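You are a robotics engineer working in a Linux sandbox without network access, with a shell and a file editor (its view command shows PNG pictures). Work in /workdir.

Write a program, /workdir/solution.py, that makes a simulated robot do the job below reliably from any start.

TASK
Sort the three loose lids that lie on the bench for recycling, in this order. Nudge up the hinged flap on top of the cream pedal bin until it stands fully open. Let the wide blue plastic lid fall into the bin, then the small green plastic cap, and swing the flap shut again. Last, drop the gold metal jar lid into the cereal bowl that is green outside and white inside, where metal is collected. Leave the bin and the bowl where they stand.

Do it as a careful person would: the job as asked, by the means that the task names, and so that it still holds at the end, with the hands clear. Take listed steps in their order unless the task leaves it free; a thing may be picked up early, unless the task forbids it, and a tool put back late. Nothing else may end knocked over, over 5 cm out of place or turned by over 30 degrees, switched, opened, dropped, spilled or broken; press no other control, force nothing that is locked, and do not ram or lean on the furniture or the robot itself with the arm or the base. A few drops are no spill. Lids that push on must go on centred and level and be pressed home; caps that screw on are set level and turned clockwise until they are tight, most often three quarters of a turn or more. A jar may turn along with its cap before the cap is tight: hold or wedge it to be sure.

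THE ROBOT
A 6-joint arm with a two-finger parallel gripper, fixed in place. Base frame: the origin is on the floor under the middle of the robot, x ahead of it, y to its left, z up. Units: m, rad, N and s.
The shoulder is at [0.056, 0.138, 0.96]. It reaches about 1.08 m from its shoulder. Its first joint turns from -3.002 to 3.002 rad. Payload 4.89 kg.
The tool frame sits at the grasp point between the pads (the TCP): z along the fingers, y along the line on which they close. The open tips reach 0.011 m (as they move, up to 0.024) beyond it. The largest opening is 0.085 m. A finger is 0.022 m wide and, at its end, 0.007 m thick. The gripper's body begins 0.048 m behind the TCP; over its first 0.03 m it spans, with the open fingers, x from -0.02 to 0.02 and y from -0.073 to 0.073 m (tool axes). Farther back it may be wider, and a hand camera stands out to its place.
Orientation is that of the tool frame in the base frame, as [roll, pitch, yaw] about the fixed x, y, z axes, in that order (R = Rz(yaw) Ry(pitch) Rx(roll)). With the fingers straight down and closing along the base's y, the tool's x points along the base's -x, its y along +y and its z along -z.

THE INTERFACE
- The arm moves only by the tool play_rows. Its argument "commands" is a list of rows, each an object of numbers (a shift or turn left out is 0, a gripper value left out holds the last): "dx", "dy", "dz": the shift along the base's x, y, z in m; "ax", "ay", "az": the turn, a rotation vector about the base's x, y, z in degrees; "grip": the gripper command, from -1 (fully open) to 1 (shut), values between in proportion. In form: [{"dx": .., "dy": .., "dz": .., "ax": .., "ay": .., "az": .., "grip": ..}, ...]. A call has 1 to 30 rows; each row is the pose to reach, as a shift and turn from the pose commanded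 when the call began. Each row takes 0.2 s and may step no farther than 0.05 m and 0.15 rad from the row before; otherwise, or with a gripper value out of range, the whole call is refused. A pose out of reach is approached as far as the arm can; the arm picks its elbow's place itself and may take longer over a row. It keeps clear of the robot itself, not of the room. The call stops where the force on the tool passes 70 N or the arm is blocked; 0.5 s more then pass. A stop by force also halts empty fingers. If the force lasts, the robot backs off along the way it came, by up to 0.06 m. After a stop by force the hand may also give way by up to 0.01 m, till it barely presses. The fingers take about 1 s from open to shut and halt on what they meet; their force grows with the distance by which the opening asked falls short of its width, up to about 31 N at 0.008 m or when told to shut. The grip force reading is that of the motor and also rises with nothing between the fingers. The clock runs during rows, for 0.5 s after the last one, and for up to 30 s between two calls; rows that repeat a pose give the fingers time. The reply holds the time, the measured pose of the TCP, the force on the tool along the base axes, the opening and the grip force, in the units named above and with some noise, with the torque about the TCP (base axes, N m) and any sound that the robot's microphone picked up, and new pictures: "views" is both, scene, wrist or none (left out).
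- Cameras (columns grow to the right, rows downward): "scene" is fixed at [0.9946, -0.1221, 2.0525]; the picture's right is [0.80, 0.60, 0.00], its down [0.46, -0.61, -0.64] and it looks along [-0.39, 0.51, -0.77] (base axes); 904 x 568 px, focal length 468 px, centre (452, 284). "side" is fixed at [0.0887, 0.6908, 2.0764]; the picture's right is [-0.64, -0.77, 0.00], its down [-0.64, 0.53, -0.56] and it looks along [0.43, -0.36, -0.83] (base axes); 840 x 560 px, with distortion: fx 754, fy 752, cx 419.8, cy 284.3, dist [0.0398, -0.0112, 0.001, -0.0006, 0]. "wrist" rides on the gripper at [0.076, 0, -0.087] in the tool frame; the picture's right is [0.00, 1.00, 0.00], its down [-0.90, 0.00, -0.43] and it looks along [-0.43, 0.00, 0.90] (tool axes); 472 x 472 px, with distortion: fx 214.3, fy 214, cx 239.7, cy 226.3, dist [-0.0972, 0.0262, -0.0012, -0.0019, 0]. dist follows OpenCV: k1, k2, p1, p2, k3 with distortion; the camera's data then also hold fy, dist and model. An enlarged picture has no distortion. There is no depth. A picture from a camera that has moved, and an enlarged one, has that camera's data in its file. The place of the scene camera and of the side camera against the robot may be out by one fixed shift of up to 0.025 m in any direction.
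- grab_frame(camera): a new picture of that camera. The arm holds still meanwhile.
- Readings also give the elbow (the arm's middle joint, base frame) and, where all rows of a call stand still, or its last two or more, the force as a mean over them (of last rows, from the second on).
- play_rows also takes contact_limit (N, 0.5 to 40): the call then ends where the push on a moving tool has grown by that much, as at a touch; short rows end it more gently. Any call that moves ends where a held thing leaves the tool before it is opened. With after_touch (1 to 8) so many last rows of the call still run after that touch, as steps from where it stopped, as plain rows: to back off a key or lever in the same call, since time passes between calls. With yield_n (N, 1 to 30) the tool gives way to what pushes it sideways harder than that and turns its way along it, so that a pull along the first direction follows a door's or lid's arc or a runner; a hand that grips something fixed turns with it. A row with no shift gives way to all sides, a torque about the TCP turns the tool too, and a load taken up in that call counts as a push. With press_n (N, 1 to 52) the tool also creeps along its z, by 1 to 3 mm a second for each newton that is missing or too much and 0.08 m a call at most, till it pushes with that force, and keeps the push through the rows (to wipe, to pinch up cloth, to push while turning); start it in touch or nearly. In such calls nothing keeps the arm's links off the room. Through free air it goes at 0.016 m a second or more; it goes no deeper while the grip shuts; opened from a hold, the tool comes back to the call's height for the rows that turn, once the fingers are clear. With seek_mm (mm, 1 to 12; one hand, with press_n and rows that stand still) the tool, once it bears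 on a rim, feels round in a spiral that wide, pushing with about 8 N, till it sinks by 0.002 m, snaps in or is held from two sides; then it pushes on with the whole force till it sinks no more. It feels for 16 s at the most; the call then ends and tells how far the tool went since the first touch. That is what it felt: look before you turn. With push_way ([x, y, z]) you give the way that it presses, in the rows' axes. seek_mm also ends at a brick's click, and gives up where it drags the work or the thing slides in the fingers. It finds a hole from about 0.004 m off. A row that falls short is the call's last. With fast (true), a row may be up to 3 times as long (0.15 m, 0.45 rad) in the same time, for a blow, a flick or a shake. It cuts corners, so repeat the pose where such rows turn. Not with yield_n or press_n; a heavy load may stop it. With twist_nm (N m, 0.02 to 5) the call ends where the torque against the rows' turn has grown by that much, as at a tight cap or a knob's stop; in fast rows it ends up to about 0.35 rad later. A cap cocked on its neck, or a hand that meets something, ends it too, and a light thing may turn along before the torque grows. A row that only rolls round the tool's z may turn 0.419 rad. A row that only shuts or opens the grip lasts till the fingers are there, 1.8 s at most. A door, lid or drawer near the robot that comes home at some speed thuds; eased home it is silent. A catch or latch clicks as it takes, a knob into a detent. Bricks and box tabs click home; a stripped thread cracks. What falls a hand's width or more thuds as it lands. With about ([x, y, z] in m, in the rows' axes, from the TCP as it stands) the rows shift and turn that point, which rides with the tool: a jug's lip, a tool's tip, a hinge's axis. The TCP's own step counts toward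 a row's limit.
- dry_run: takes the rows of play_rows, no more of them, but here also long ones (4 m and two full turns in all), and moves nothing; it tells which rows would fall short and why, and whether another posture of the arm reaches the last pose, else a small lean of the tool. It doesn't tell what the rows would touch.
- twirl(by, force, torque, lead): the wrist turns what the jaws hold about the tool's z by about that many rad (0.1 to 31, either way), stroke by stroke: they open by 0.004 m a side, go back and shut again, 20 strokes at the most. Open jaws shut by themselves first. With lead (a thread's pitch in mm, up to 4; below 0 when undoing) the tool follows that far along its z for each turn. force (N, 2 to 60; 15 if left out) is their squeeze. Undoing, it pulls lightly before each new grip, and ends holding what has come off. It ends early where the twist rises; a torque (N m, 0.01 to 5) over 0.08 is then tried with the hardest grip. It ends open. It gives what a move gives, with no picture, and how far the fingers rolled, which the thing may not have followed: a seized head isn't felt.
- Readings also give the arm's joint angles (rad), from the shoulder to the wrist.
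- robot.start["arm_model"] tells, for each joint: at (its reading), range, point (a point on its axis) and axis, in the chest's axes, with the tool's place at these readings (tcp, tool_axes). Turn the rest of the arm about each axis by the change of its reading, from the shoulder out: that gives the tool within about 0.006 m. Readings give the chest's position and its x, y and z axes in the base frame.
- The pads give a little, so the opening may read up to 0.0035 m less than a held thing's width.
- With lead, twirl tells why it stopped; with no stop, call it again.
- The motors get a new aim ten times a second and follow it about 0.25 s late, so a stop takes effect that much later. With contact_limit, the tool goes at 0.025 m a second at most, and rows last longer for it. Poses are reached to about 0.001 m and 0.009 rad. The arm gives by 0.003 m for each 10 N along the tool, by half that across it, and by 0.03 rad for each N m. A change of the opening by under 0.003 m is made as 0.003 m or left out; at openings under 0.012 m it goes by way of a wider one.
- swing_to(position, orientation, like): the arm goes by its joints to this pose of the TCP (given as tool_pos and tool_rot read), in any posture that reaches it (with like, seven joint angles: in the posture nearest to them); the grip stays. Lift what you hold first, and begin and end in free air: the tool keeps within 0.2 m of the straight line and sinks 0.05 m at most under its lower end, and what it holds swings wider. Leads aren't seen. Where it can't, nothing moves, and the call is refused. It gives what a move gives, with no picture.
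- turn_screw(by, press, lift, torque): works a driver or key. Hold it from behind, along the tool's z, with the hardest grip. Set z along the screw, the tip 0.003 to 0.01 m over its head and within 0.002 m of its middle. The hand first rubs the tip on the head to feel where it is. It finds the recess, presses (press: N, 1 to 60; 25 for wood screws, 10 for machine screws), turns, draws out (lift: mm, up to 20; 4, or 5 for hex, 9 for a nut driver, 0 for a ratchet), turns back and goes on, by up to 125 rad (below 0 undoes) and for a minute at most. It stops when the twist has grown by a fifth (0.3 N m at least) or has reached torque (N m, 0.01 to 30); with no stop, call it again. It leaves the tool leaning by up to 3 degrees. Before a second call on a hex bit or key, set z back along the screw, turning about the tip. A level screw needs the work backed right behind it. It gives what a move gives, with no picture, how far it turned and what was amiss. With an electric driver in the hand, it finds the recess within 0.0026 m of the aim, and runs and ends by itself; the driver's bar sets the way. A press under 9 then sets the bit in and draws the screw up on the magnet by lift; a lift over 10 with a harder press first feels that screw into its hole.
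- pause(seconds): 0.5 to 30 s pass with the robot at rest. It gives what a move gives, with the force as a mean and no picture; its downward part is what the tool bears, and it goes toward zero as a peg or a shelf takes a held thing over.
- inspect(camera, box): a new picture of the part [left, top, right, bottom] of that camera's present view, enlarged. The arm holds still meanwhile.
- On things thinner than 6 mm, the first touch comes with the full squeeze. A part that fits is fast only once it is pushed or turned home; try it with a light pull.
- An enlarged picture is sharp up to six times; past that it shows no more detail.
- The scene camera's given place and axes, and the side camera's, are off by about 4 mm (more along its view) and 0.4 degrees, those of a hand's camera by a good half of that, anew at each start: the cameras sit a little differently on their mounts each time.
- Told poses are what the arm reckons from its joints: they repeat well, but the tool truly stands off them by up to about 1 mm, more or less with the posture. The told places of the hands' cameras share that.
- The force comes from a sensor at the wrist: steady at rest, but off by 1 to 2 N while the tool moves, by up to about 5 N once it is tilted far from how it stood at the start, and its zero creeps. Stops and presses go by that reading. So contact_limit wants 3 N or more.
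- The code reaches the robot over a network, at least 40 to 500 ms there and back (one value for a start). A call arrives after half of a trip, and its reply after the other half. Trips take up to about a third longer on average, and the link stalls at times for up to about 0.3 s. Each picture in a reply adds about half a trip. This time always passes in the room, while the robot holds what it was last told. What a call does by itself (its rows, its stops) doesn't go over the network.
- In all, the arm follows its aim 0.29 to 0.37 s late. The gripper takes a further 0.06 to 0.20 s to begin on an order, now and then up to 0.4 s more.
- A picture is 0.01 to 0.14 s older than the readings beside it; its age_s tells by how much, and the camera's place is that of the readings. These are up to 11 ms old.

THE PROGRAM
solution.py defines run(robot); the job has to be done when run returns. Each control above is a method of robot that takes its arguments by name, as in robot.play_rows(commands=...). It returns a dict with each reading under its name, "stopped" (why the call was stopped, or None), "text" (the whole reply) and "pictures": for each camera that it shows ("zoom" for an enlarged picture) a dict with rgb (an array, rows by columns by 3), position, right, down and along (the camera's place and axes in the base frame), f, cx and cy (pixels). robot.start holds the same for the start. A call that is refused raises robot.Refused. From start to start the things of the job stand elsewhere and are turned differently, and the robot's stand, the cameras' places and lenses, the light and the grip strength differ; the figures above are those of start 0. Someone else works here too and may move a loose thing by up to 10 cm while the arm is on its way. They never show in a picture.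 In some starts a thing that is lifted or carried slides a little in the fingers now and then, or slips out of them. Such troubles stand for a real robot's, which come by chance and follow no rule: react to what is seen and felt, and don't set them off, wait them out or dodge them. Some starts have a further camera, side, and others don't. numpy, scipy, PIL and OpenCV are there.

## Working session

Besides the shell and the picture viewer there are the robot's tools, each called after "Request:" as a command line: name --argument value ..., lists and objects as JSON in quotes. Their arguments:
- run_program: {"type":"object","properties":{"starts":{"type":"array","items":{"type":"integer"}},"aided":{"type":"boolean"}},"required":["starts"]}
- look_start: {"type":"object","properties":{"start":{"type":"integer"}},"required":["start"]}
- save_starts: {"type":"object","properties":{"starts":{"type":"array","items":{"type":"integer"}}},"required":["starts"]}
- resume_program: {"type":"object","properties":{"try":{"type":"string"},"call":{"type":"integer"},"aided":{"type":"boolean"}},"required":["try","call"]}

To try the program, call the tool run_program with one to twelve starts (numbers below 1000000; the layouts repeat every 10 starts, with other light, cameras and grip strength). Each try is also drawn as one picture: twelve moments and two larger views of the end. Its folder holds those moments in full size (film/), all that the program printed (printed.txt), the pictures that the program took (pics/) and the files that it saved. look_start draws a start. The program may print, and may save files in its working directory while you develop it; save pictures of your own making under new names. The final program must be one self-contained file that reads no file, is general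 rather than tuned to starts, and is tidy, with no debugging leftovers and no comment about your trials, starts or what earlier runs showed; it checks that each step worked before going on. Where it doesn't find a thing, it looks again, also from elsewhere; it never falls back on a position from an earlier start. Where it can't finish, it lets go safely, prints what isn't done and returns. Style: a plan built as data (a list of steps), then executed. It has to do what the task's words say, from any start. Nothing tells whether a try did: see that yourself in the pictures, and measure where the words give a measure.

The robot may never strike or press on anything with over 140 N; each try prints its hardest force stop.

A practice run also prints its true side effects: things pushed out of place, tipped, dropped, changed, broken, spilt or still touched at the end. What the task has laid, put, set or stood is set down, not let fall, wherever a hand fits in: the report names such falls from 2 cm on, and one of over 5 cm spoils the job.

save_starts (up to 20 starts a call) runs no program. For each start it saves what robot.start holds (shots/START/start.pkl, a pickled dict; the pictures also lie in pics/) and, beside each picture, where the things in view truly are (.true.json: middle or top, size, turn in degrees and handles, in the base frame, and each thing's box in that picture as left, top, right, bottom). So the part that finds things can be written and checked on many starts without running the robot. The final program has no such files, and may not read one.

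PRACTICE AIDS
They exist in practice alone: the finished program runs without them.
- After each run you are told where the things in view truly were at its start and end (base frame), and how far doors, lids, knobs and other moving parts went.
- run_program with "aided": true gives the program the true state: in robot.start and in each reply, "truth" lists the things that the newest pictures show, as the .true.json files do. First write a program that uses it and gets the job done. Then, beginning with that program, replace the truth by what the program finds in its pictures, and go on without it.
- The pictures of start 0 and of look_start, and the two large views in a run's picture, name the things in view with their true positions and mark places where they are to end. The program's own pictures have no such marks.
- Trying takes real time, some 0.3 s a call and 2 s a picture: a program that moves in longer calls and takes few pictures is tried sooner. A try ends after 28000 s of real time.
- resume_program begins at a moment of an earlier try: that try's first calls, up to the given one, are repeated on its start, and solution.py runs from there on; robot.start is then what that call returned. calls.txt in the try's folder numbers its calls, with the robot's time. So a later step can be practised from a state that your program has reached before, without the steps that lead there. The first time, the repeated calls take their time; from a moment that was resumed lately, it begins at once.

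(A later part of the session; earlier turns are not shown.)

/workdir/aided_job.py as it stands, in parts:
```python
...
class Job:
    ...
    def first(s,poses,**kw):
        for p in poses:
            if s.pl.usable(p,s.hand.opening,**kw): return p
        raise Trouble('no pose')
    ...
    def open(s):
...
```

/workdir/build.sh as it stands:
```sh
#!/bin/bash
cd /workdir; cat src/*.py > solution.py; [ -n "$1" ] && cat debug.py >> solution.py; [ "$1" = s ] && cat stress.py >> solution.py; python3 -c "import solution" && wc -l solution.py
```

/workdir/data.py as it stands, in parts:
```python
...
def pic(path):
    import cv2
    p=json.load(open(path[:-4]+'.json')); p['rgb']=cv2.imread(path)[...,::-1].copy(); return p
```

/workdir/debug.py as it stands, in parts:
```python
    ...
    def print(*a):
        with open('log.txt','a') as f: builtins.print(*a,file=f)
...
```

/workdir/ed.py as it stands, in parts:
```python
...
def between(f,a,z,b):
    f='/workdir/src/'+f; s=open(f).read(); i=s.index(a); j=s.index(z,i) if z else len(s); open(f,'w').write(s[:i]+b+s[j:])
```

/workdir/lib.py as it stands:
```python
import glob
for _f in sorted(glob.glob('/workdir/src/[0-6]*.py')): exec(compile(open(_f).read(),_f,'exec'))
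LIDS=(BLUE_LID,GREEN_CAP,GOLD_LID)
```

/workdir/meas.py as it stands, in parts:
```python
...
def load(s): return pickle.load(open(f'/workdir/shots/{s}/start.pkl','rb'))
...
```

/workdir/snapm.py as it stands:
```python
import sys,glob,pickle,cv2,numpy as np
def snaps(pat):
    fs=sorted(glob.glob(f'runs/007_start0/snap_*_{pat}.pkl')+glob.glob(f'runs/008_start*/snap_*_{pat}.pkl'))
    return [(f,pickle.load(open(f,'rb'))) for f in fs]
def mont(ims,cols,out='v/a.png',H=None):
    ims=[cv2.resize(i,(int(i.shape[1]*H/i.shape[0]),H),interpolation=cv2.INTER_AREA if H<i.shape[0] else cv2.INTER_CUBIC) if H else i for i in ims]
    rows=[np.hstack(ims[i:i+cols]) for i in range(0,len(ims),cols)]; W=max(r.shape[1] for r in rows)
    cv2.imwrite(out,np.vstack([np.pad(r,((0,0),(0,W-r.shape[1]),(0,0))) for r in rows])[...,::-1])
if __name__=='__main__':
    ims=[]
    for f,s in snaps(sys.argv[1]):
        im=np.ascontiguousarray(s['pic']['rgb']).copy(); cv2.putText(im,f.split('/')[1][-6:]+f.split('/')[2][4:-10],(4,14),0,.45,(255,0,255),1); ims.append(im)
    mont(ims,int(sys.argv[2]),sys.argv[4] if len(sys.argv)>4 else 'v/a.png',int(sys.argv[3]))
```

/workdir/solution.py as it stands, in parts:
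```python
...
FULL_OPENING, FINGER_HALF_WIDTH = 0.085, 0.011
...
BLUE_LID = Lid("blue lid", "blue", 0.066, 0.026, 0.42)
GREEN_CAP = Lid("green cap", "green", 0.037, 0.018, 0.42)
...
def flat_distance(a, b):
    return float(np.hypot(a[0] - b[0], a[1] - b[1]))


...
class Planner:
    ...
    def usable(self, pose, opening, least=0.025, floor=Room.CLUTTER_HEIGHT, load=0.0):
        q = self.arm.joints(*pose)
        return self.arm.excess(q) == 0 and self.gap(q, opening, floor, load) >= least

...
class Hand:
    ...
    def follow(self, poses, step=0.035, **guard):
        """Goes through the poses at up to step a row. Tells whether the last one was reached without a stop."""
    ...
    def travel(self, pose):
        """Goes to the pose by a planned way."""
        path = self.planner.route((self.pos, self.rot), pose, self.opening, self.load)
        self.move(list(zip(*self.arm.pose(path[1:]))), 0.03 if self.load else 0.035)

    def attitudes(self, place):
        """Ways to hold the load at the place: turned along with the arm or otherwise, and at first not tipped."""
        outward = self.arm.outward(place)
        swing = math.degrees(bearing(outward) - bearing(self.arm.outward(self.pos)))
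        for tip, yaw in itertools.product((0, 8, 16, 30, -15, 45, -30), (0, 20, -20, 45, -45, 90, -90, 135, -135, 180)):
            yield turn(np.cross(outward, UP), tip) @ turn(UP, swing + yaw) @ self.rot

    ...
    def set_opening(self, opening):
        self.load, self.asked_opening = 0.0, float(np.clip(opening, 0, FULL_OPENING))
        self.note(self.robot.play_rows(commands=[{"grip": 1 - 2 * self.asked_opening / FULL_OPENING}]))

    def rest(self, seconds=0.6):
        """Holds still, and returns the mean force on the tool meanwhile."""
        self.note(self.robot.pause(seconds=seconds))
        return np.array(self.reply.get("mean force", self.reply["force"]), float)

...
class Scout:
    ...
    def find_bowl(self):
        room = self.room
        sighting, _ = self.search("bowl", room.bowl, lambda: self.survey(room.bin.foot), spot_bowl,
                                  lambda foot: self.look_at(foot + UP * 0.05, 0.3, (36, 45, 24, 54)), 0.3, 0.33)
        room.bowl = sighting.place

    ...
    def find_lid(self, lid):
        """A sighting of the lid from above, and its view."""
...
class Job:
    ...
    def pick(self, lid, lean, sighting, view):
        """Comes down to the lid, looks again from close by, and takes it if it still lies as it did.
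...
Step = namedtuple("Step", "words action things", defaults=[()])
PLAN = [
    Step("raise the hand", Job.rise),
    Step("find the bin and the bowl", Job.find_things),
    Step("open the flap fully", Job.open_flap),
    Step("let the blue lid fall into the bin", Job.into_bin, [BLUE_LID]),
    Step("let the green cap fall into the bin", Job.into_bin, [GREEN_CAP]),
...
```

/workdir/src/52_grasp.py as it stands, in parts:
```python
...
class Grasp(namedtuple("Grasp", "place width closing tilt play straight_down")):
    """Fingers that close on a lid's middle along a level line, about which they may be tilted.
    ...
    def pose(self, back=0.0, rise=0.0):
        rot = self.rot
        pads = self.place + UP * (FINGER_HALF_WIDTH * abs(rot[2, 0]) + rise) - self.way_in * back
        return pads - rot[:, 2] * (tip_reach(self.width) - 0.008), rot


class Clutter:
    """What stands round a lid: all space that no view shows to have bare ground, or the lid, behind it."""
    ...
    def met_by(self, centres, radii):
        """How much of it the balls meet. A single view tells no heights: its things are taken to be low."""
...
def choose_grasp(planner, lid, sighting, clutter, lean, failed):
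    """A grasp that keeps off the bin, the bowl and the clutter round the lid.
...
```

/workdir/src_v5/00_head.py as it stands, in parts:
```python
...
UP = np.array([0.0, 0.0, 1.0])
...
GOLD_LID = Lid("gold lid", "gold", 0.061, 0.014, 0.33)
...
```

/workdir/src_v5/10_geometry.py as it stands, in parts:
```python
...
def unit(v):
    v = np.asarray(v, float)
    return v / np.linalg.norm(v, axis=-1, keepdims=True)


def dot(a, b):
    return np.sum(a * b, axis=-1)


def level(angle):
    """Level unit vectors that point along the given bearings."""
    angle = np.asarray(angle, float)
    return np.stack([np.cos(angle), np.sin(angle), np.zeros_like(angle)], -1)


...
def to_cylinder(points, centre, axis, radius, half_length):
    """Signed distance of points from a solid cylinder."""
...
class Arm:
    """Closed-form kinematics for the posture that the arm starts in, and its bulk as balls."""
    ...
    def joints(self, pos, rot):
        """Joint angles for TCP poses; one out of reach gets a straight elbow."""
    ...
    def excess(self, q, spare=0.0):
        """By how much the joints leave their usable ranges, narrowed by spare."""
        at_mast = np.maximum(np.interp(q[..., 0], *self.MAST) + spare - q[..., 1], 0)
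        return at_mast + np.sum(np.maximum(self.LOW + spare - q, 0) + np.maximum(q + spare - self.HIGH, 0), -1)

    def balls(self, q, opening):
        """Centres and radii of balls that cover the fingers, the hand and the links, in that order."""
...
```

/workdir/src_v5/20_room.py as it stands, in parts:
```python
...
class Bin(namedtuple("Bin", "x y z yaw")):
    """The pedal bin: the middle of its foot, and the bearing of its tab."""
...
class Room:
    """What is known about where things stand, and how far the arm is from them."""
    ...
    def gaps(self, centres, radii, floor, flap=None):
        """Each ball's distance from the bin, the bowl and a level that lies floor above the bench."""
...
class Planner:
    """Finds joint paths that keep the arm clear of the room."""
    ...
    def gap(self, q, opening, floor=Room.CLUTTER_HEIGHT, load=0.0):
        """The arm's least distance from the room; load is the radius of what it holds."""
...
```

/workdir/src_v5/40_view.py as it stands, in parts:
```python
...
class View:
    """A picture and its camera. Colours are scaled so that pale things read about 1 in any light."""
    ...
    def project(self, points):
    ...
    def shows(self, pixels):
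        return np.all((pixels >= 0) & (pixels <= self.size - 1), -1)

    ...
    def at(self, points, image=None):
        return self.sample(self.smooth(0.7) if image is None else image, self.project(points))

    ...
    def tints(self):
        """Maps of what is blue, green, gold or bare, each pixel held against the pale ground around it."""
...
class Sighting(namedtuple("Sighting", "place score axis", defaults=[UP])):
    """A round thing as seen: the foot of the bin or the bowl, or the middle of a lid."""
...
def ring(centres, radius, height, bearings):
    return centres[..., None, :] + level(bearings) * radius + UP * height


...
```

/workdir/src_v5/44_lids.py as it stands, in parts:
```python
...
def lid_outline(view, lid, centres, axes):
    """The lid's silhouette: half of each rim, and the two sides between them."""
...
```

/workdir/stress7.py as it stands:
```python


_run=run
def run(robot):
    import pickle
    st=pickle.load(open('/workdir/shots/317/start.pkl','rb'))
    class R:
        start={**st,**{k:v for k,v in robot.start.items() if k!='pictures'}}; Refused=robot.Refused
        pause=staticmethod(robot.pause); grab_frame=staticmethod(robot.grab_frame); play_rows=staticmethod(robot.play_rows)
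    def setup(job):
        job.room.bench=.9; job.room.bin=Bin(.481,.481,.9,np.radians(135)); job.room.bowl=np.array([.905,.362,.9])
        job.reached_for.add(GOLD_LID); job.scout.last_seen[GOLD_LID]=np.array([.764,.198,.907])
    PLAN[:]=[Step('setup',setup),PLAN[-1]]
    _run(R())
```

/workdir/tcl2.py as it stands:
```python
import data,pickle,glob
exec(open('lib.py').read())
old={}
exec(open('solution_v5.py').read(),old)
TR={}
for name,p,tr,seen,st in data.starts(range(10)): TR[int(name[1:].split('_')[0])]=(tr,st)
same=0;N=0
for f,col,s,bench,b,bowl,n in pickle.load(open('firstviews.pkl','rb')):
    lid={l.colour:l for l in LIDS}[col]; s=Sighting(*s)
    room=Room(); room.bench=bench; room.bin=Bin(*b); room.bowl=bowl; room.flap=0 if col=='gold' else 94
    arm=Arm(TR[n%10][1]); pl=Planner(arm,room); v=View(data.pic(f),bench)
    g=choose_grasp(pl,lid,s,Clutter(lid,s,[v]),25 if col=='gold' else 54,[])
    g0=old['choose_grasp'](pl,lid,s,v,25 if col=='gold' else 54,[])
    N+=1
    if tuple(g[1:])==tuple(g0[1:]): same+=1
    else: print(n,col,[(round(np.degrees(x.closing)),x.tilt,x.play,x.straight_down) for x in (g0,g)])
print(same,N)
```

View /workdir/v/a.png

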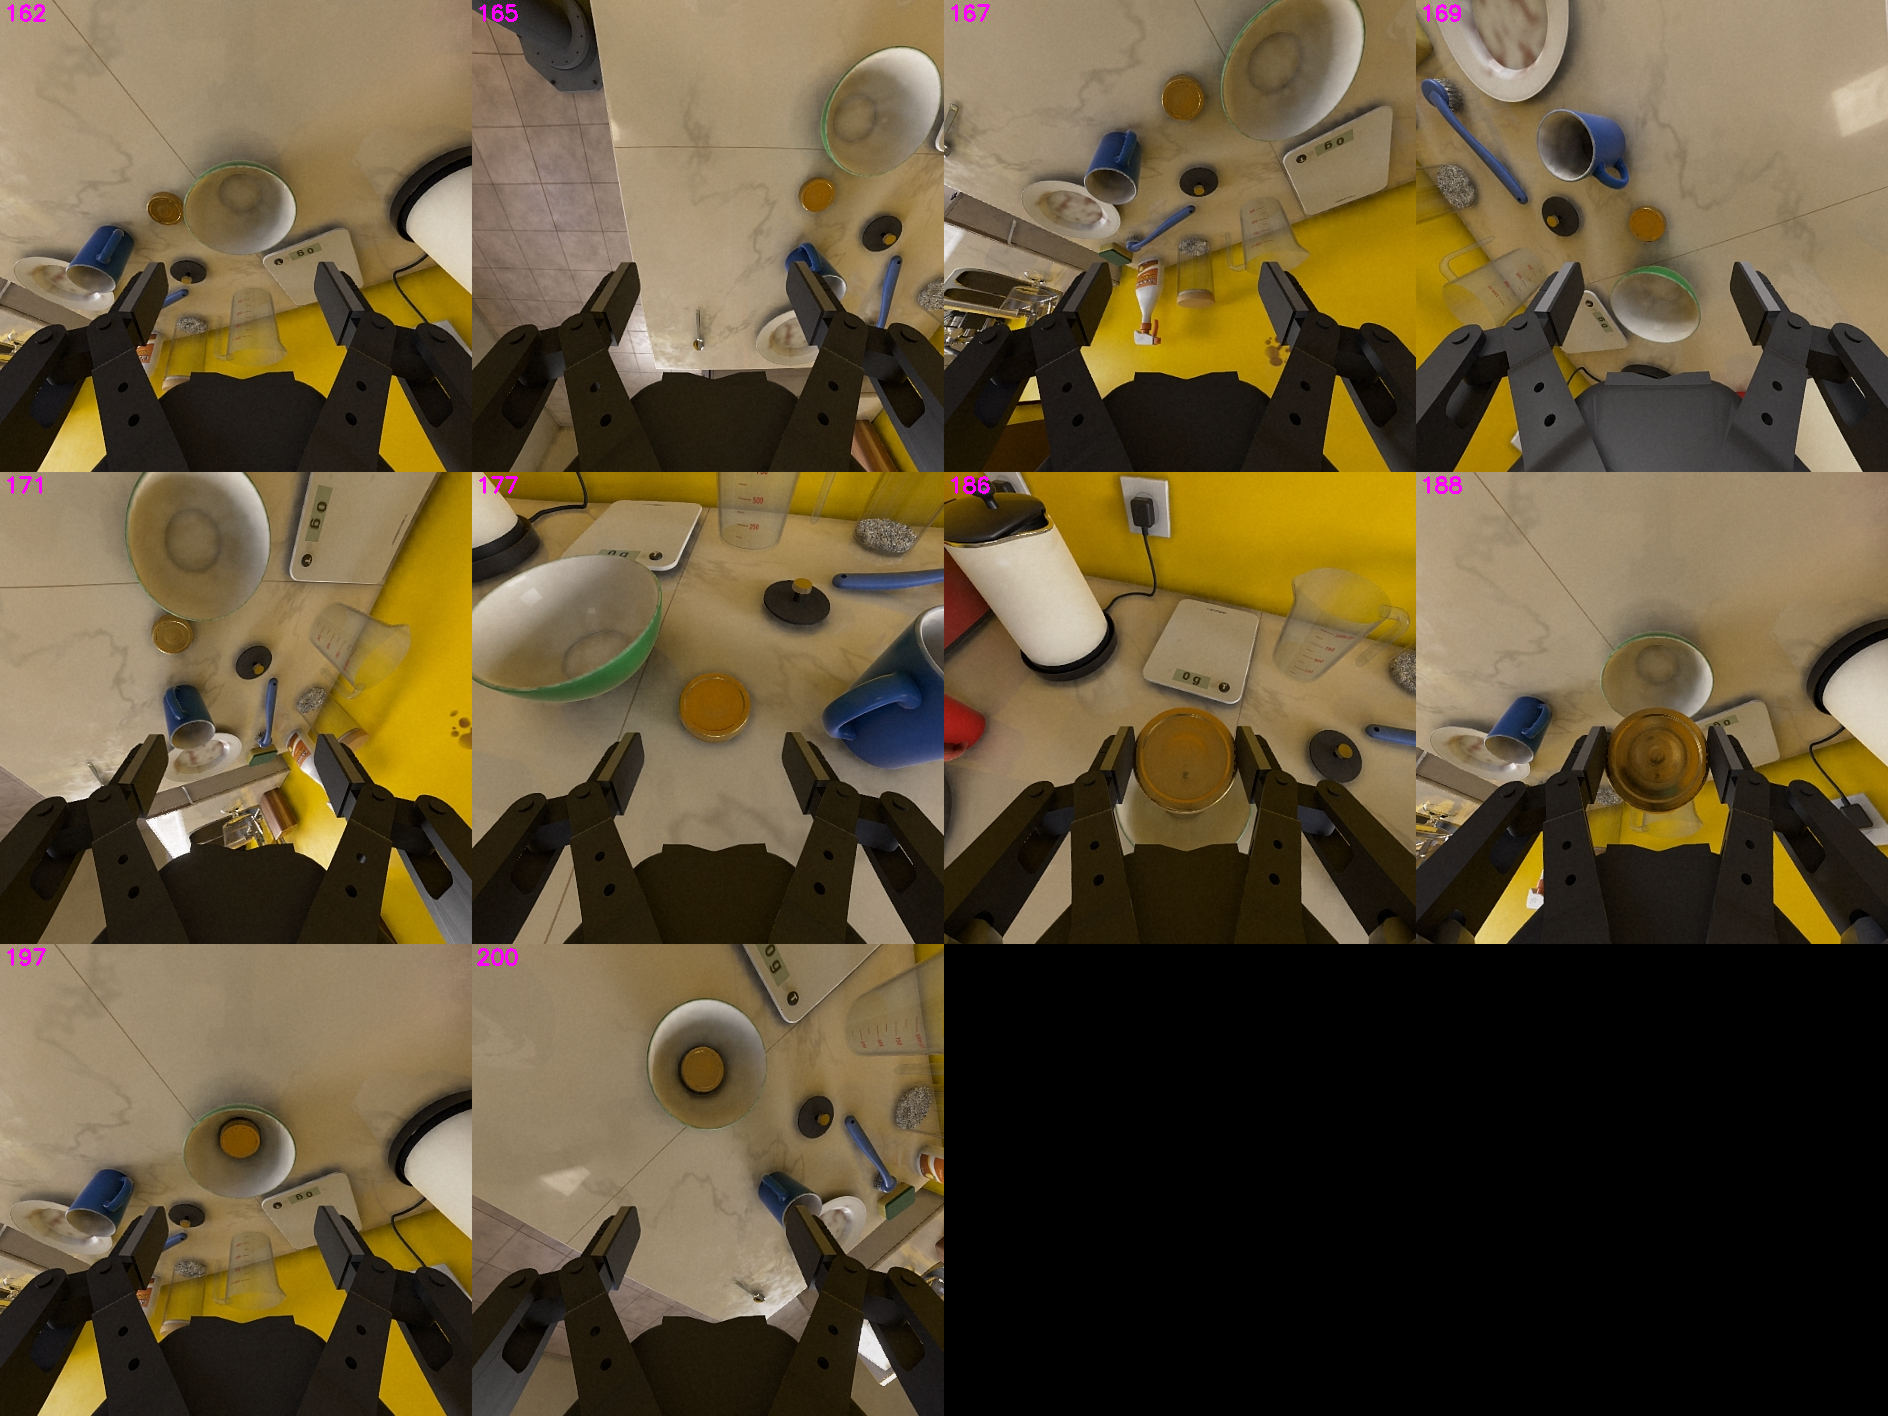

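```bash
cd /workdir && cat > tcl3.py <<'E'
import data,pickle,glob
exec(open('lib.py').read())
from snapm import mont
st=pickle.load(open('shots/317/start.pkl','rb'))
room=Room(); room.bench=.9; room.bin=Bin(.481,.481,.9,np.radians(135)); room.bowl=np.array([.906,.362,.9])
arm=Arm(st); pl=Planner(arm,room); lid=GOLD_LID
pics=[data.pic(f'runs/030_start317/pics/{n}_wrist.png') for n in (167,169,171)]
views=[View(p,.9) for p in pics]; s=Sighting(np.array([.967,.253,.907]),.45)
cl=Clutter(lid,s,views)
mug=np.array([1.054,.163,.9]); hd=level(np.radians(155))
hp=np.array([mug+hd*(.04+.028*np.sin(a))+UP*(.05+.028*np.cos(a)) for a in np.linspace(0,np.pi,15)])
def true_gap(c,r):
    return min((to_cylinder(c,mug+UP*.0475,UP,.04,.0475)-r).min(),(np.linalg.norm(c[...,None,:]-hp,axis=-1).min(-1)-.006-r).min())
stages = [(0, 0), (Grasp.BACK / 2, 0), (Grasp.BACK, 0), (Grasp.BACK, Grasp.RISE / 2), (Grasp.BACK, Grasp.RISE)]
rows=[]
for closing,tilt,play,sd in itertools.product(range(0,360,12),range(-54,55,18),(.02,.011),(True,False)):
    g=Grasp(s.place,lid.diameter,np.radians(closing),tilt,play,sd)
    q = arm.joints(*map(np.array, zip(*(g.pose(*stage) for stage in stages))))
    if arm.excess(q, spare=0.03).max() > 0 or np.abs(np.diff(q, axis=0)).max() > 0.7: continue
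    c,r=arm.balls(q,g.opening); gap=room.gaps(c,r,-1.).min()
    if room.gaps(c[:,8:],r[8:],0.).min()<.003 or gap<-.012 or pl.gap(q[-1],g.opening)<.02: continue
    rows.append((closing,tilt,play,sd,gap,true_gap(c,r),cl.met_by(c[:3,:16],r[:16]).max()))
for x in sorted(rows,key=lambda x:-min(x[4],x[5]))[:30]: print('cl%3d t%3d p%.3f %5s bowl %.3f mug %.3f clutter %.2f'%x)
g=choose_grasp(pl,lid,s,cl,25,[]); print(np.degrees(g.closing),g[3:]); print([x for x in rows if x[:4]==(round(np.degrees(g.closing)),*g[3:])])
c,r=arm.balls(arm.joints(*g.pose()),g.opening)
ims=[]
for p,(v,m) in zip(pics,cl.maps):
    im=np.ascontiguousarray(p['rgb']); im[m>.5]=im[m>.5]*.5+[110,0,0]; im=cv2.resize(im,None,fx=2,fy=2)
    for k in range(12):
        d=(c[k]-v.eye)@v.axes[2]; cv2.circle(im,tuple((2*v.project(c[k])).round().astype(int).tolist()),int(2*r[k]/d*214),(255,255,0),1)
    for h in hp: cv2.circle(im,tuple((2*v.project(h)).round().astype(int).tolist()),2,(0,255,0),-1)
    ims.append(im[:650,150:800])
mont(ims,3)
E
python tcl3.py
```

```text
cl300 t 54 p0.011 False bowl -0.004 mug 0.008 clutter 0.00
cl312 t 54 p0.011  True bowl 0.002 mug -0.005 clutter 0.00
cl312 t 54 p0.011 False bowl 0.007 mug -0.005 clutter 0.00
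cl312 t 54 p0.020  True bowl 0.001 mug -0.006 clutter 0.00
cl312 t 54 p0.020 False bowl 0.005 mug -0.006 clutter 0.00
cl300 t 54 p0.020 False bowl -0.007 mug 0.008 clutter 0.00
cl300 t 54 p0.011  True bowl -0.009 mug 0.008 clutter 0.00
cl300 t 54 p0.020  True bowl -0.010 mug 0.005 clutter 0.00
cl120 t-36 p0.011  True bowl -0.011 mug -0.001 clutter 0.00
cl120 t-36 p0.011 False bowl -0.011 mug -0.001 clutter 0.29
cl300 t 36 p0.011  True bowl -0.011 mug -0.001 clutter 0.00
cl300 t 36 p0.011 False bowl -0.011 mug -0.001 clutter 0.06
cl312 t 36 p0.011  True bowl -0.001 mug -0.012 clutter 0.00
cl312 t 36 p0.011 False bowl -0.001 mug -0.012 clutter 0.21
cl132 t-36 p0.011  True bowl -0.001 mug -0.012 clutter 0.00
cl132 t-36 p0.011 False bowl -0.001 mug -0.012 clutter 0.21
cl312 t 36 p0.020  True bowl -0.003 mug -0.014 clutter 0.66
cl312 t 36 p0.020 False bowl -0.003 mug -0.014 clutter 0.21
cl132 t-36 p0.020  True bowl -0.003 mug -0.014 clutter 0.66
cl132 t-36 p0.020 False bowl -0.003 mug -0.014 clutter 0.21
cl144 t-36 p0.011  True bowl 0.008 mug -0.015 clutter 0.94
cl144 t-36 p0.011 False bowl 0.010 mug -0.015 clutter 0.94
cl324 t 36 p0.011  True bowl 0.008 mug -0.015 clutter 0.94
cl324 t 36 p0.011 False bowl 0.010 mug -0.015 clutter 0.94
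cl336 t 54 p0.011  True bowl 0.015 mug -0.016 clutter 2.07
cl336 t 54 p0.011 False bowl 0.027 mug -0.016 clutter 1.73
cl336 t 54 p0.020 False bowl 0.026 mug -0.016 clutter 2.60
cl336 t 54 p0.020  True bowl 0.015 mug -0.017 clutter 2.60
cl156 t-36 p0.011 False bowl 0.021 mug -0.017 clutter 1.28
cl336 t 36 p0.011 False bowl 0.021 mug -0.017 clutter 1.28
324.0 (54, 0.02, False)
[(324, 54, 0.02, False, np.float64(0.018534333998392185), np.float64(-0.019600888593399646), np.float64(0.0))]
```

View /workdir/v/a.png

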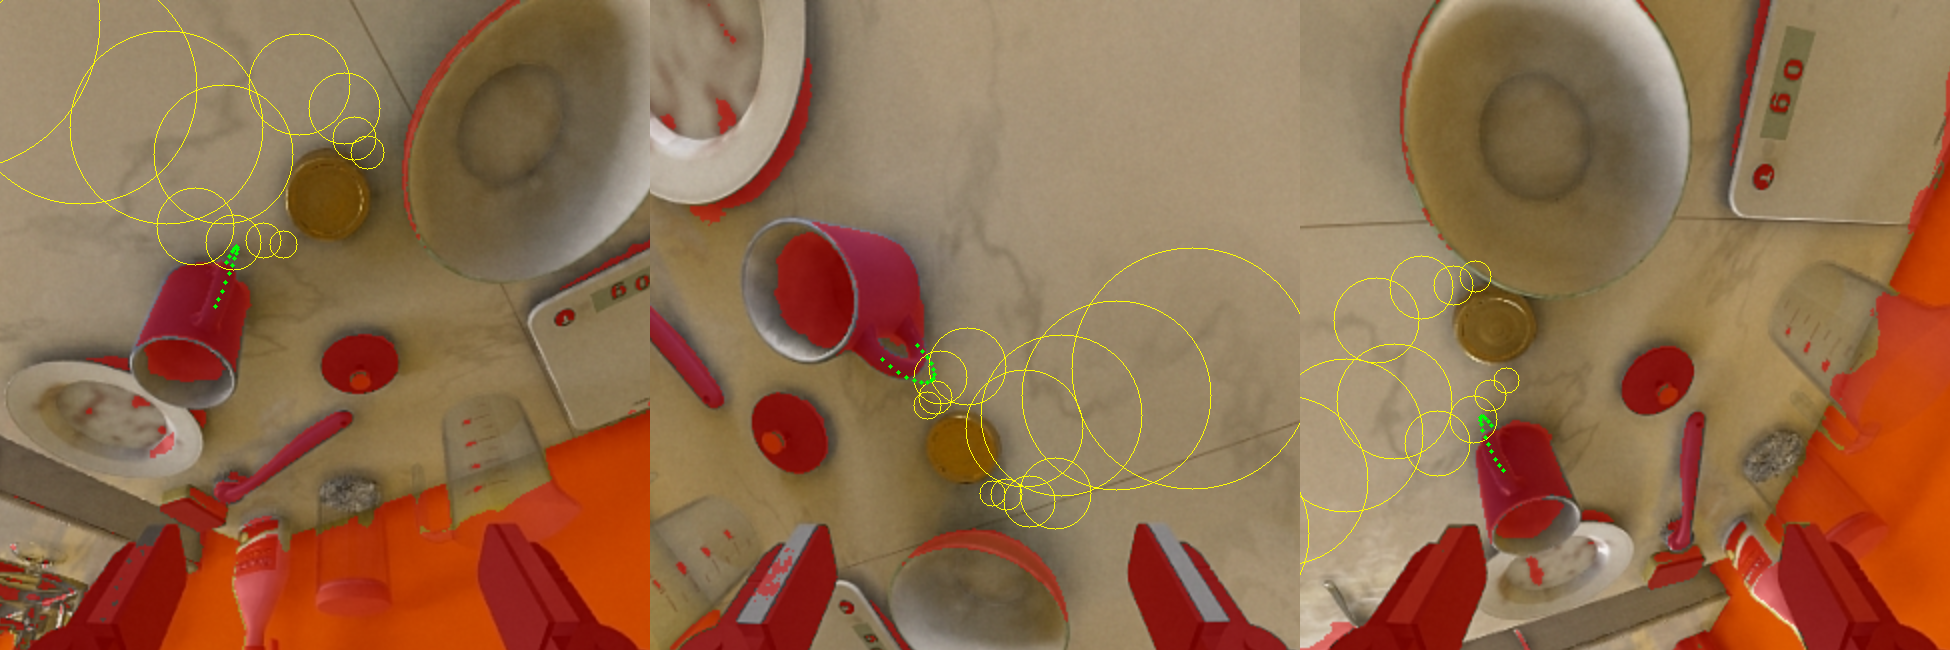

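```bash
cd /workdir && cat > tcl4.py <<'E'
import data,pickle,glob
exec(open('lib.py').read())
from snapm import mont
def model(x,y,a):
    mug=np.array([x,y,.9]); hd=level(np.radians(a))
    return np.vstack([[mug+hd*(.04+.028*np.sin(a))+UP*(.05+.028*np.cos(a)) for a in np.linspace(0,np.pi,9)],ring(mug,.04,.095,np.linspace(0,6.28,20))])
ims=[]
for f in sorted(glob.glob('runs/028_start317/pics/*_wrist.png')):
    p=data.pic(f); v=View(p,.9); c=np.array([1.055,.165,.95]); d=(c-v.eye)@v.axes[2]
    px=v.project(c)
    if d<.05 or not v.shows(px) or (unit(c-v.eye)@v.axes[2])<.6: continue
    k=150/(214*.09/d); M=np.array([[k,0,150-k*px[0]],[0,k,150-k*px[1]]])
    im=cv2.warpAffine(p['rgb'],M,(300,300),flags=cv2.INTER_CUBIC)
    for m,col in ((model(1.054,.163,155),(0,255,0)),(model(1.057,.17,139),(255,0,0))):
        for h in v.project(m): cv2.circle(im,tuple((M@[*h,1]).round().astype(int).tolist()),1,col,-1)
    cv2.putText(im,f[-13:-10],(4,20),0,.7,(255,0,255),2); ims.append(im)
mont(ims[:24],6)
E
python tcl4.py
```

```text
(no output)
```

View /workdir/v/a.png

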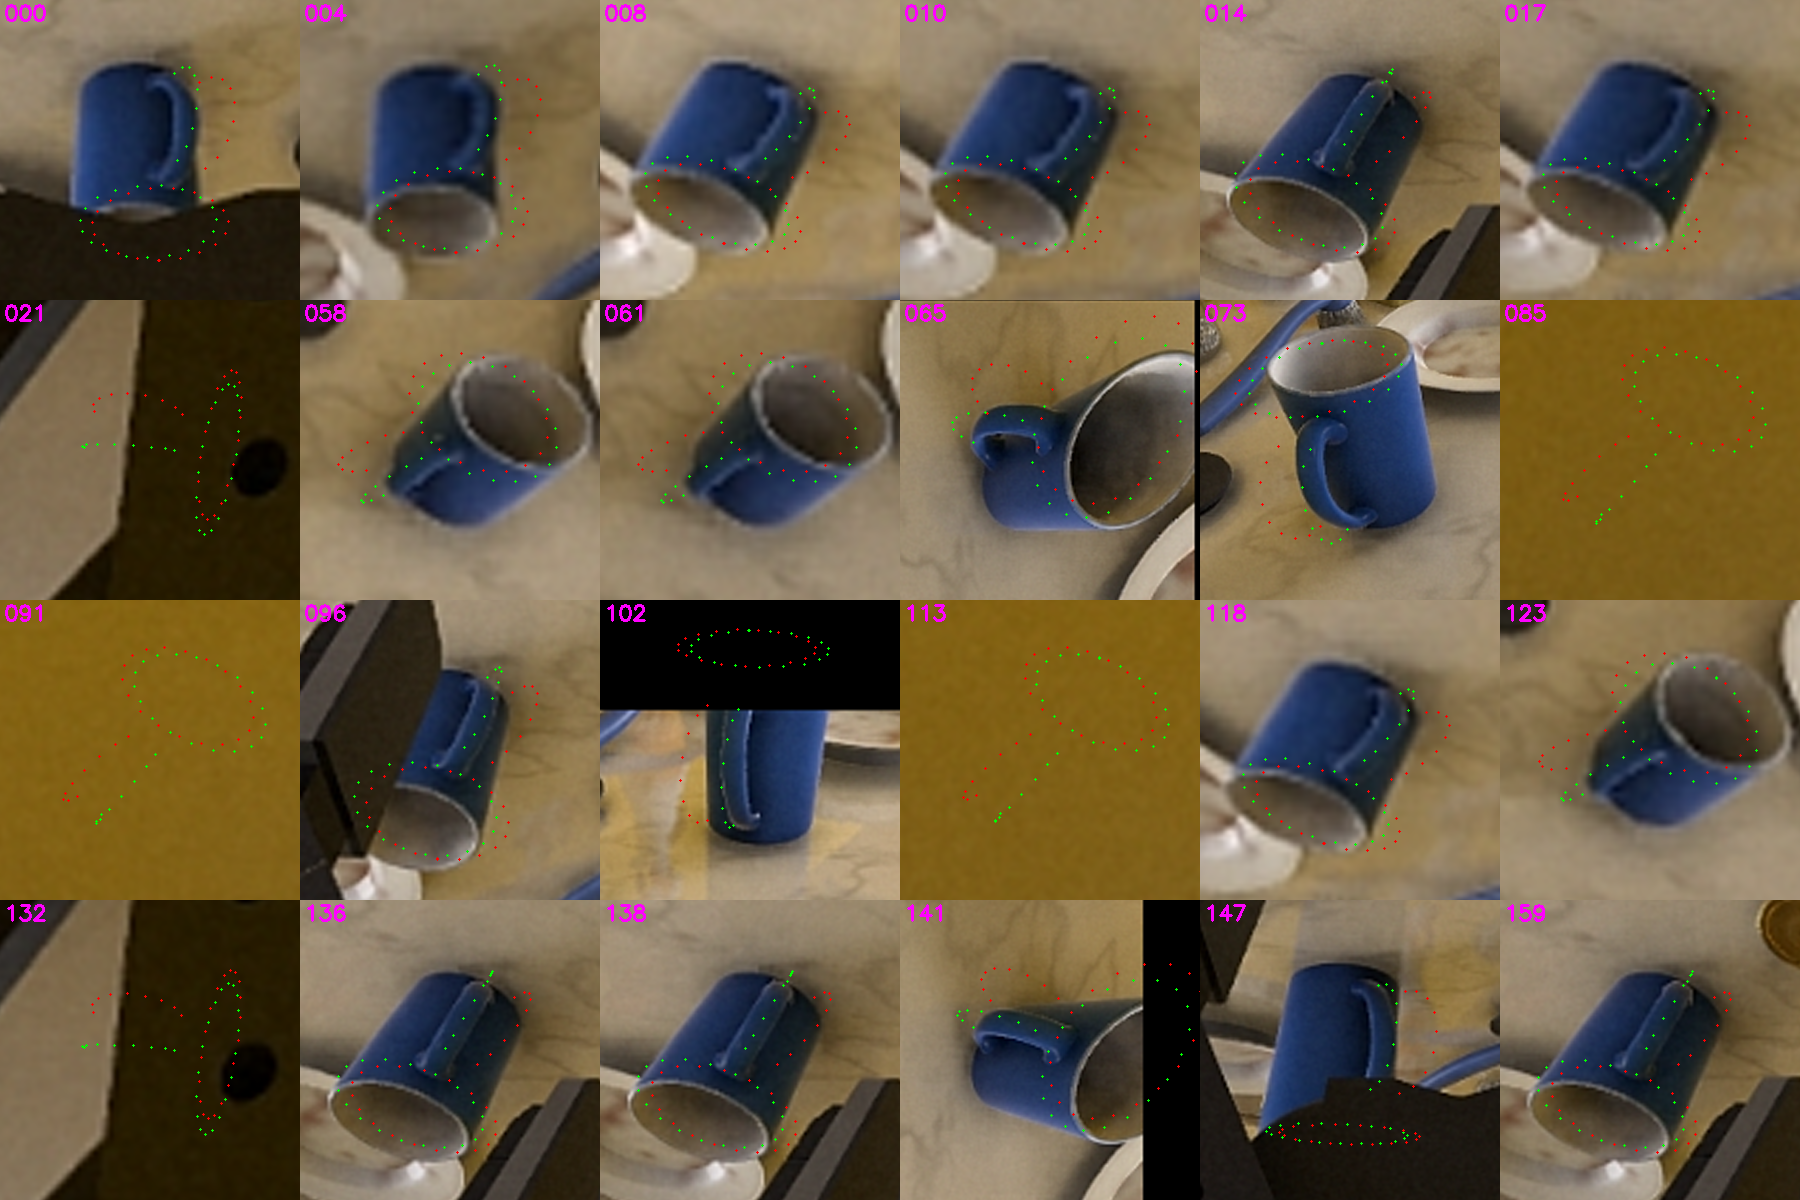

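```bash
cd /workdir && sed -i "s/mug=np.array(\[x,y,.9\]); hd=level(np.radians(a))/hd=level(np.radians(a)); mug=np.array([x,y,.9])-hd*.016/; s#sorted(glob.glob('runs/028_start317/pics/\*_wrist.png'))#sorted(glob.glob('runs/028_start317/pics/*_wrist.png'))[-16:]+sorted(glob.glob('runs/030_start317/pics/*_wrist.png'))#" tcl4.py && python tcl4.py
```

```text
(no output)
```

View /workdir/v/a.png

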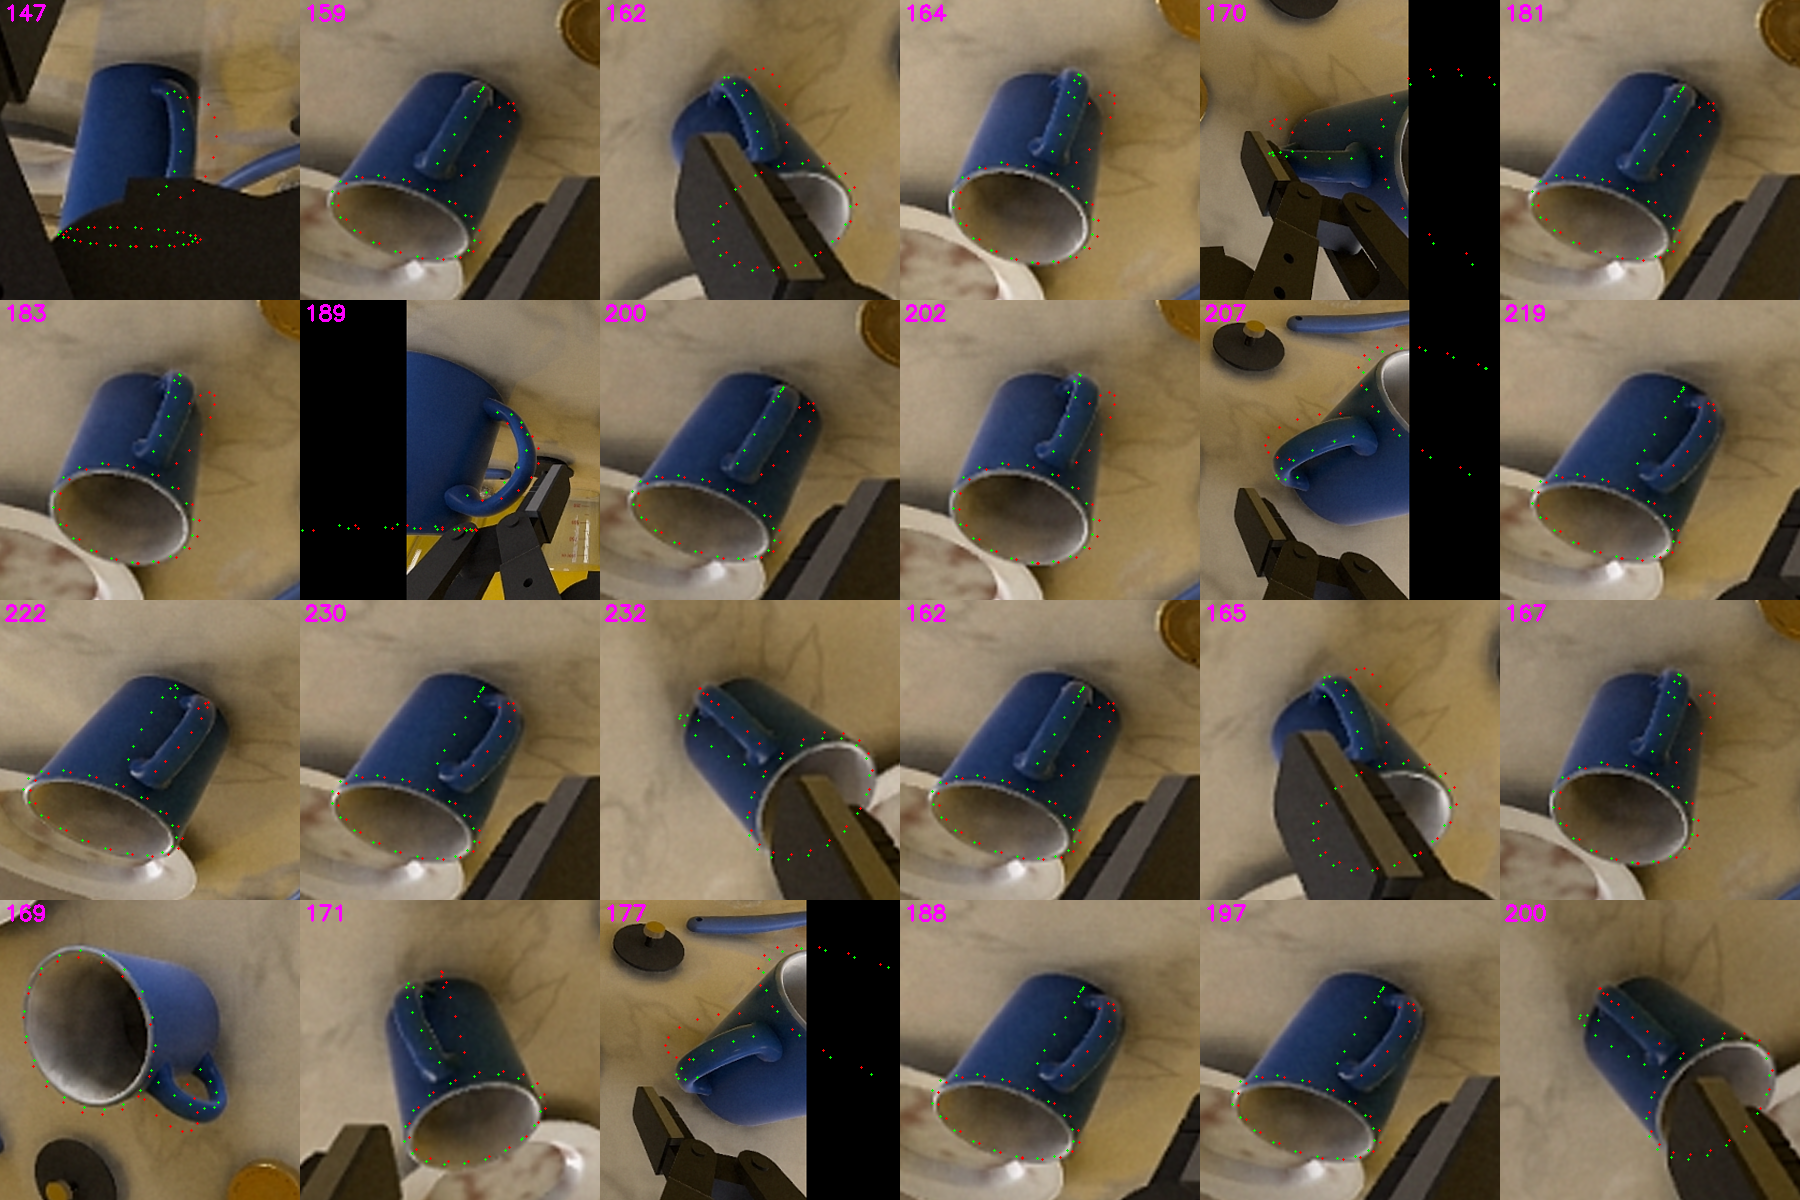

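```bash
cd /workdir && python - <<'E'
from ed import *
between('52_grasp.py','class Clutter:','def choose_grasp(','''class Clutter:
    """What stands round a lid: all space that no view shows to have bare ground, or the lid, behind it."""

    WANTED_GAP = 0.012

    def __init__(self, lid, sighting, views):
        self.bench, self.distance_maps = views[0].bench, []
        for view in views:
            outline = sighting.place + 1.15 * (lid_outline(view, lid, sighting.place, sighting.axis) - sighting.place)
            corners = cv2.convexHull(view.project(outline).round().astype(np.int32))
            clear = cv2.medianBlur(cv2.fillConvexPoly(view.tints["bare"].astype(np.uint8), corners, 1), 5)
            self.distance_maps.append((view, cv2.distanceTransform(clear, cv2.DIST_L2, 5) / view.focal[0]))

    def distance(self, points):
        return np.max([view.at(points, image) * ((points - view.eye) @ view.axes[2])
                       for view, image in self.distance_maps], 0)

    def met_by(self, centres, radii):
        """How much of it the balls may meet. A single view tells no heights: its things are taken to be low."""
        count, distance = len(self.distance_maps), self.distance(centres)
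        if count == 1:
            distance = np.maximum(distance, self.distance(centres * [1, 1, 0] + UP * self.bench))
        nearness = np.maximum(1 - distance / (radii + self.WANTED_GAP), 0)
        lowness = np.exp(-np.maximum(centres[..., 2] - radii - self.bench, 0) / (0.04 * count))
        return 0.5 * count ** 2 * dot(nearness, lowness)


''')
E
python tcl2.py; sed -i 's/^mug=np.array(\[1.054,.163,.9\]); hd=level(np.radians(155))/hd=level(np.radians(155)); mug=np.array([1.054,.163,.9])-.016*hd/; s/zip(pics,cl.maps)/zip(pics,cl.distance_maps)/; s/im\[m>.5\]=im\[m>.5\]/im[m==0]=im[m==0]/' tcl3.py; python tcl3.py
```

```text
200 blue [(252, 54, 0.02, True), (252, 36, 0.02, True)]
201 blue [(204, 36, 0.02, True), (168, 36, 0.02, True)]
203 blue [(252, 54, 0.02, True), (264, 54, 0.02, True)]
204 blue [(252, 54, 0.02, True), (252, 36, 0.02, True)]
204 green [(288, 54, 0.02, True), (264, 54, 0.02, False)]
207 blue [(252, 54, 0.02, True), (252, 36, 0.02, True)]
207 green [(264, 54, 0.02, False), (300, 36, 0.02, True)]
209 green [(264, 54, 0.02, False), (300, 36, 0.02, True)]
201 blue [(204, 36, 0.02, True), (168, 36, 0.02, True)]
204 blue [(252, 54, 0.02, True), (252, 36, 0.02, True)]
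207 green [(264, 54, 0.02, False), (300, 36, 0.02, True)]
209 green [(168, -18, 0.02, True), (264, 54, 0.02, False)]
209 green [(264, 54, 0.02, False), (300, 36, 0.02, True)]
310 blue [(252, 54, 0.02, True), (252, 36, 0.02, True)]
311 blue [(204, 36, 0.02, True), (168, 36, 0.02, True)]
313 blue [(252, 54, 0.02, True), (216, 54, 0.02, True)]
314 blue [(252, 54, 0.02, True), (252, 36, 0.02, True)]
315 green [(300, 54, 0.02, True), (264, 36, 0.02, True)]
317 blue [(252, 54, 0.02, True), (252, 36, 0.02, True)]
60 79
cl312 t 54 p0.011 False bowl 0.007 mug 0.010 clutter 1.07
cl312 t 54 p0.020 False bowl 0.005 mug 0.008 clutter 1.39
cl312 t 54 p0.011  True bowl 0.002 mug 0.010 clutter 3.19
cl312 t 54 p0.020  True bowl 0.001 mug 0.008 clutter 3.62
cl312 t 36 p0.011  True bowl -0.001 mug 0.004 clutter 5.46
cl312 t 36 p0.011 False bowl -0.001 mug 0.004 clutter 3.43
cl132 t-36 p0.011  True bowl -0.001 mug 0.004 clutter 4.98
cl132 t-36 p0.011 False bowl -0.001 mug 0.004 clutter 3.32
cl324 t 54 p0.011  True bowl 0.009 mug -0.001 clutter 4.93
cl324 t 54 p0.011 False bowl 0.019 mug -0.001 clutter 3.13
cl144 t-36 p0.011  True bowl 0.008 mug -0.002 clutter 6.74
cl144 t-36 p0.011 False bowl 0.010 mug -0.002 clutter 6.31
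cl324 t 36 p0.011  True bowl 0.008 mug -0.002 clutter 7.18
cl324 t 36 p0.011 False bowl 0.010 mug -0.002 clutter 6.47
cl132 t-36 p0.020  True bowl -0.003 mug 0.001 clutter 5.37
cl132 t-36 p0.020 False bowl -0.003 mug 0.001 clutter 3.90
cl312 t 36 p0.020  True bowl -0.003 mug 0.001 clutter 5.85
cl312 t 36 p0.020 False bowl -0.003 mug 0.001 clutter 4.01
cl300 t 54 p0.011 False bowl -0.004 mug 0.023 clutter 1.65
cl156 t-36 p0.011 False bowl 0.021 mug -0.004 clutter 7.63
cl336 t 36 p0.011 False bowl 0.021 mug -0.004 clutter 8.17
cl324 t 54 p0.020  True bowl 0.008 mug -0.005 clutter 5.32
cl324 t 54 p0.020 False bowl 0.019 mug -0.005 clutter 3.68
cl156 t-36 p0.020 False bowl 0.020 mug -0.007 clutter 8.65
cl336 t 36 p0.020 False bowl 0.020 mug -0.007 clutter 9.19
cl144 t-36 p0.020  True bowl 0.007 mug -0.007 clutter 7.23
cl144 t-36 p0.020 False bowl 0.008 mug -0.007 clutter 6.97
cl324 t 36 p0.020  True bowl 0.007 mug -0.007 clutter 7.67
cl324 t 36 p0.020 False bowl 0.008 mug -0.007 clutter 7.13
cl336 t 54 p0.011  True bowl 0.015 mug -0.007 clutter 4.93
312.0 (54, 0.011, False)
[(312, 54, 0.011, False, np.float64(0.006910482652169276), np.float64(0.009874103814812987), np.float64(1.06878552308256))]
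```

```bash
cd /workdir && sed -i 's/return 0.5 \* count \*\* 2/return 0.3 * count ** 2/' src/52_grasp.py && python tcl2.py; python tcl3.py | tail -2
```

```text
201 blue [(204, 36, 0.02, True), (168, 54, 0.02, True)]
203 blue [(252, 54, 0.02, True), (216, 54, 0.02, True)]
207 green [(264, 54, 0.02, False), (300, 54, 0.02, True)]
201 blue [(204, 36, 0.02, True), (168, 54, 0.02, True)]
203 blue [(252, 54, 0.02, True), (216, 54, 0.02, True)]
204 green [(264, 54, 0.02, False), (288, 54, 0.02, True)]
207 blue [(252, 36, 0.02, True), (252, 54, 0.02, True)]
207 green [(264, 54, 0.02, False), (300, 54, 0.02, True)]
209 green [(168, -18, 0.02, True), (264, 54, 0.02, False)]
311 blue [(204, 36, 0.02, True), (168, 54, 0.02, True)]
312 green [(264, 54, 0.02, False), (300, 54, 0.02, True)]
313 blue [(252, 54, 0.02, True), (216, 54, 0.02, True)]
67 79
312.0 (54, 0.011, False)
[(312, 54, 0.011, False, np.float64(0.006910482652169276), np.float64(0.009874103814812987), np.float64(0.641271313849536))]
```

```bash
cd /workdir && cat > stress8.py <<'E'


_run=run
def run(robot):
    import builtins
    rng=np.random.default_rng(int(robot.start['pictures']['scene']['rgb'][::7,::7].sum())%9973)
    T={}; first={}
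    def note(rep):
        for t in rep.get('truth',[]):
            if 'size' not in t: continue
            k=t['name'] if t['name']!='lid' else min((BLUE_LID,GREEN_CAP,GOLD_LID),key=lambda l:abs(l.diameter-max(t['size']))).name
            T[k]=t; first.setdefault(k,t)
    class R:
        start=robot.start; Refused=robot.Refused
        pause=staticmethod(robot.pause); play_rows=staticmethod(robot.play_rows)
        def grab_frame(s,camera):
            rep=robot.grab_frame(camera=camera); note(rep); return rep
    def moved():
        out=[]
        for k,t in T.items():
            if k in (BLUE_LID.name,GREEN_CAP.name,GOLD_LID.name): continue
            d=flat_distance(t['centre'],first[k]['centre']); a=(t['yaw']-first[k]['yaw']+180)%360-180
            if d>.0025 or abs(a)>2.5: out.append('%s %.0fmm %.0fdeg'%(k,d*1000,a)); first[k]=t
        return out
    def spot(job,lid):
        for _ in range(3000):
            p=np.array([rng.uniform(.7,1.1),rng.uniform(-.05,.5),job.room.bench])
            gaps=[flat_distance(p,t['centre'])-max(t['size'][:2])/2-lid.diameter/2 for k,t in T.items() if k!=lid.name]
            tall=[flat_distance(p,t['centre'])-max(t['size'][:2])/2-lid.diameter/2 for k,t in T.items() if t['size'][2]>.05 and k!='pedal bin']
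            if min(gaps)>.005 and min(tall)<.045 and (rng.random()<.25 or flat_distance(p,job.room.bowl)>.16):
                for rot in itertools.islice(job.hand.attitudes(p),30):
                    pose=(p+UP*.14,rot)
                    if job.planner.usable(pose,job.hand.opening,least=.003,load=job.hand.load,floor=.1): return pose
    def loop(job):
        res=[]
        for lid in (GOLD_LID,GOLD_LID,GOLD_LID,BLUE_LID,BLUE_LID,BLUE_LID,GREEN_CAP,GREEN_CAP,GREEN_CAP):
            again=lid in job.reached_for; ok=False; why=[]
            for n in range(4):
                try:
                    job.hand.set_opening(FULL_OPENING); job.scout.find_bowl()
                    s,v=job.scout.find_lid(lid); where=np.round(T[lid.name]['centre'],3).tolist(),T[lid.name]['tilt']
                    job.pick(lid,25 if lid is GOLD_LID else 54,s,v); ok=True; break
                except Trouble as e:
                    LOG('trouble',e); why.append(str(e)[:40]); where=np.round(T[lid.name]['centre'],3).tolist(),T[lid.name]['tilt']
                    if isinstance(e,Missing): break
            if ok:
                try:
                    pose=spot(job,lid)
                    job.hand.travel(pose); job.scout.view(); job.hand.follow([(job.hand.pos,job.hand.rot)])
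                except Trouble as e: LOG('carry',e)
                job.hand.set_opening(FULL_OPENING); job.hand.rest(1.5); job.scout.last_seen[lid]=job.hand.pos*[1,1,0]+UP*job.room.bench
            job.scout.view('scene')
            r='RESULT %s %s %s %s %s'%(lid.colour,where,'ok' if ok else 'FAIL',why,moved()); LOG(r)
            if again or not ok: builtins.print(r)
    PLAN[2:]=[Step('loop',loop)]
    _run(R())
E
./build.sh d; cat stress7.py >> solution.py
```

```text
1321 solution.py
```

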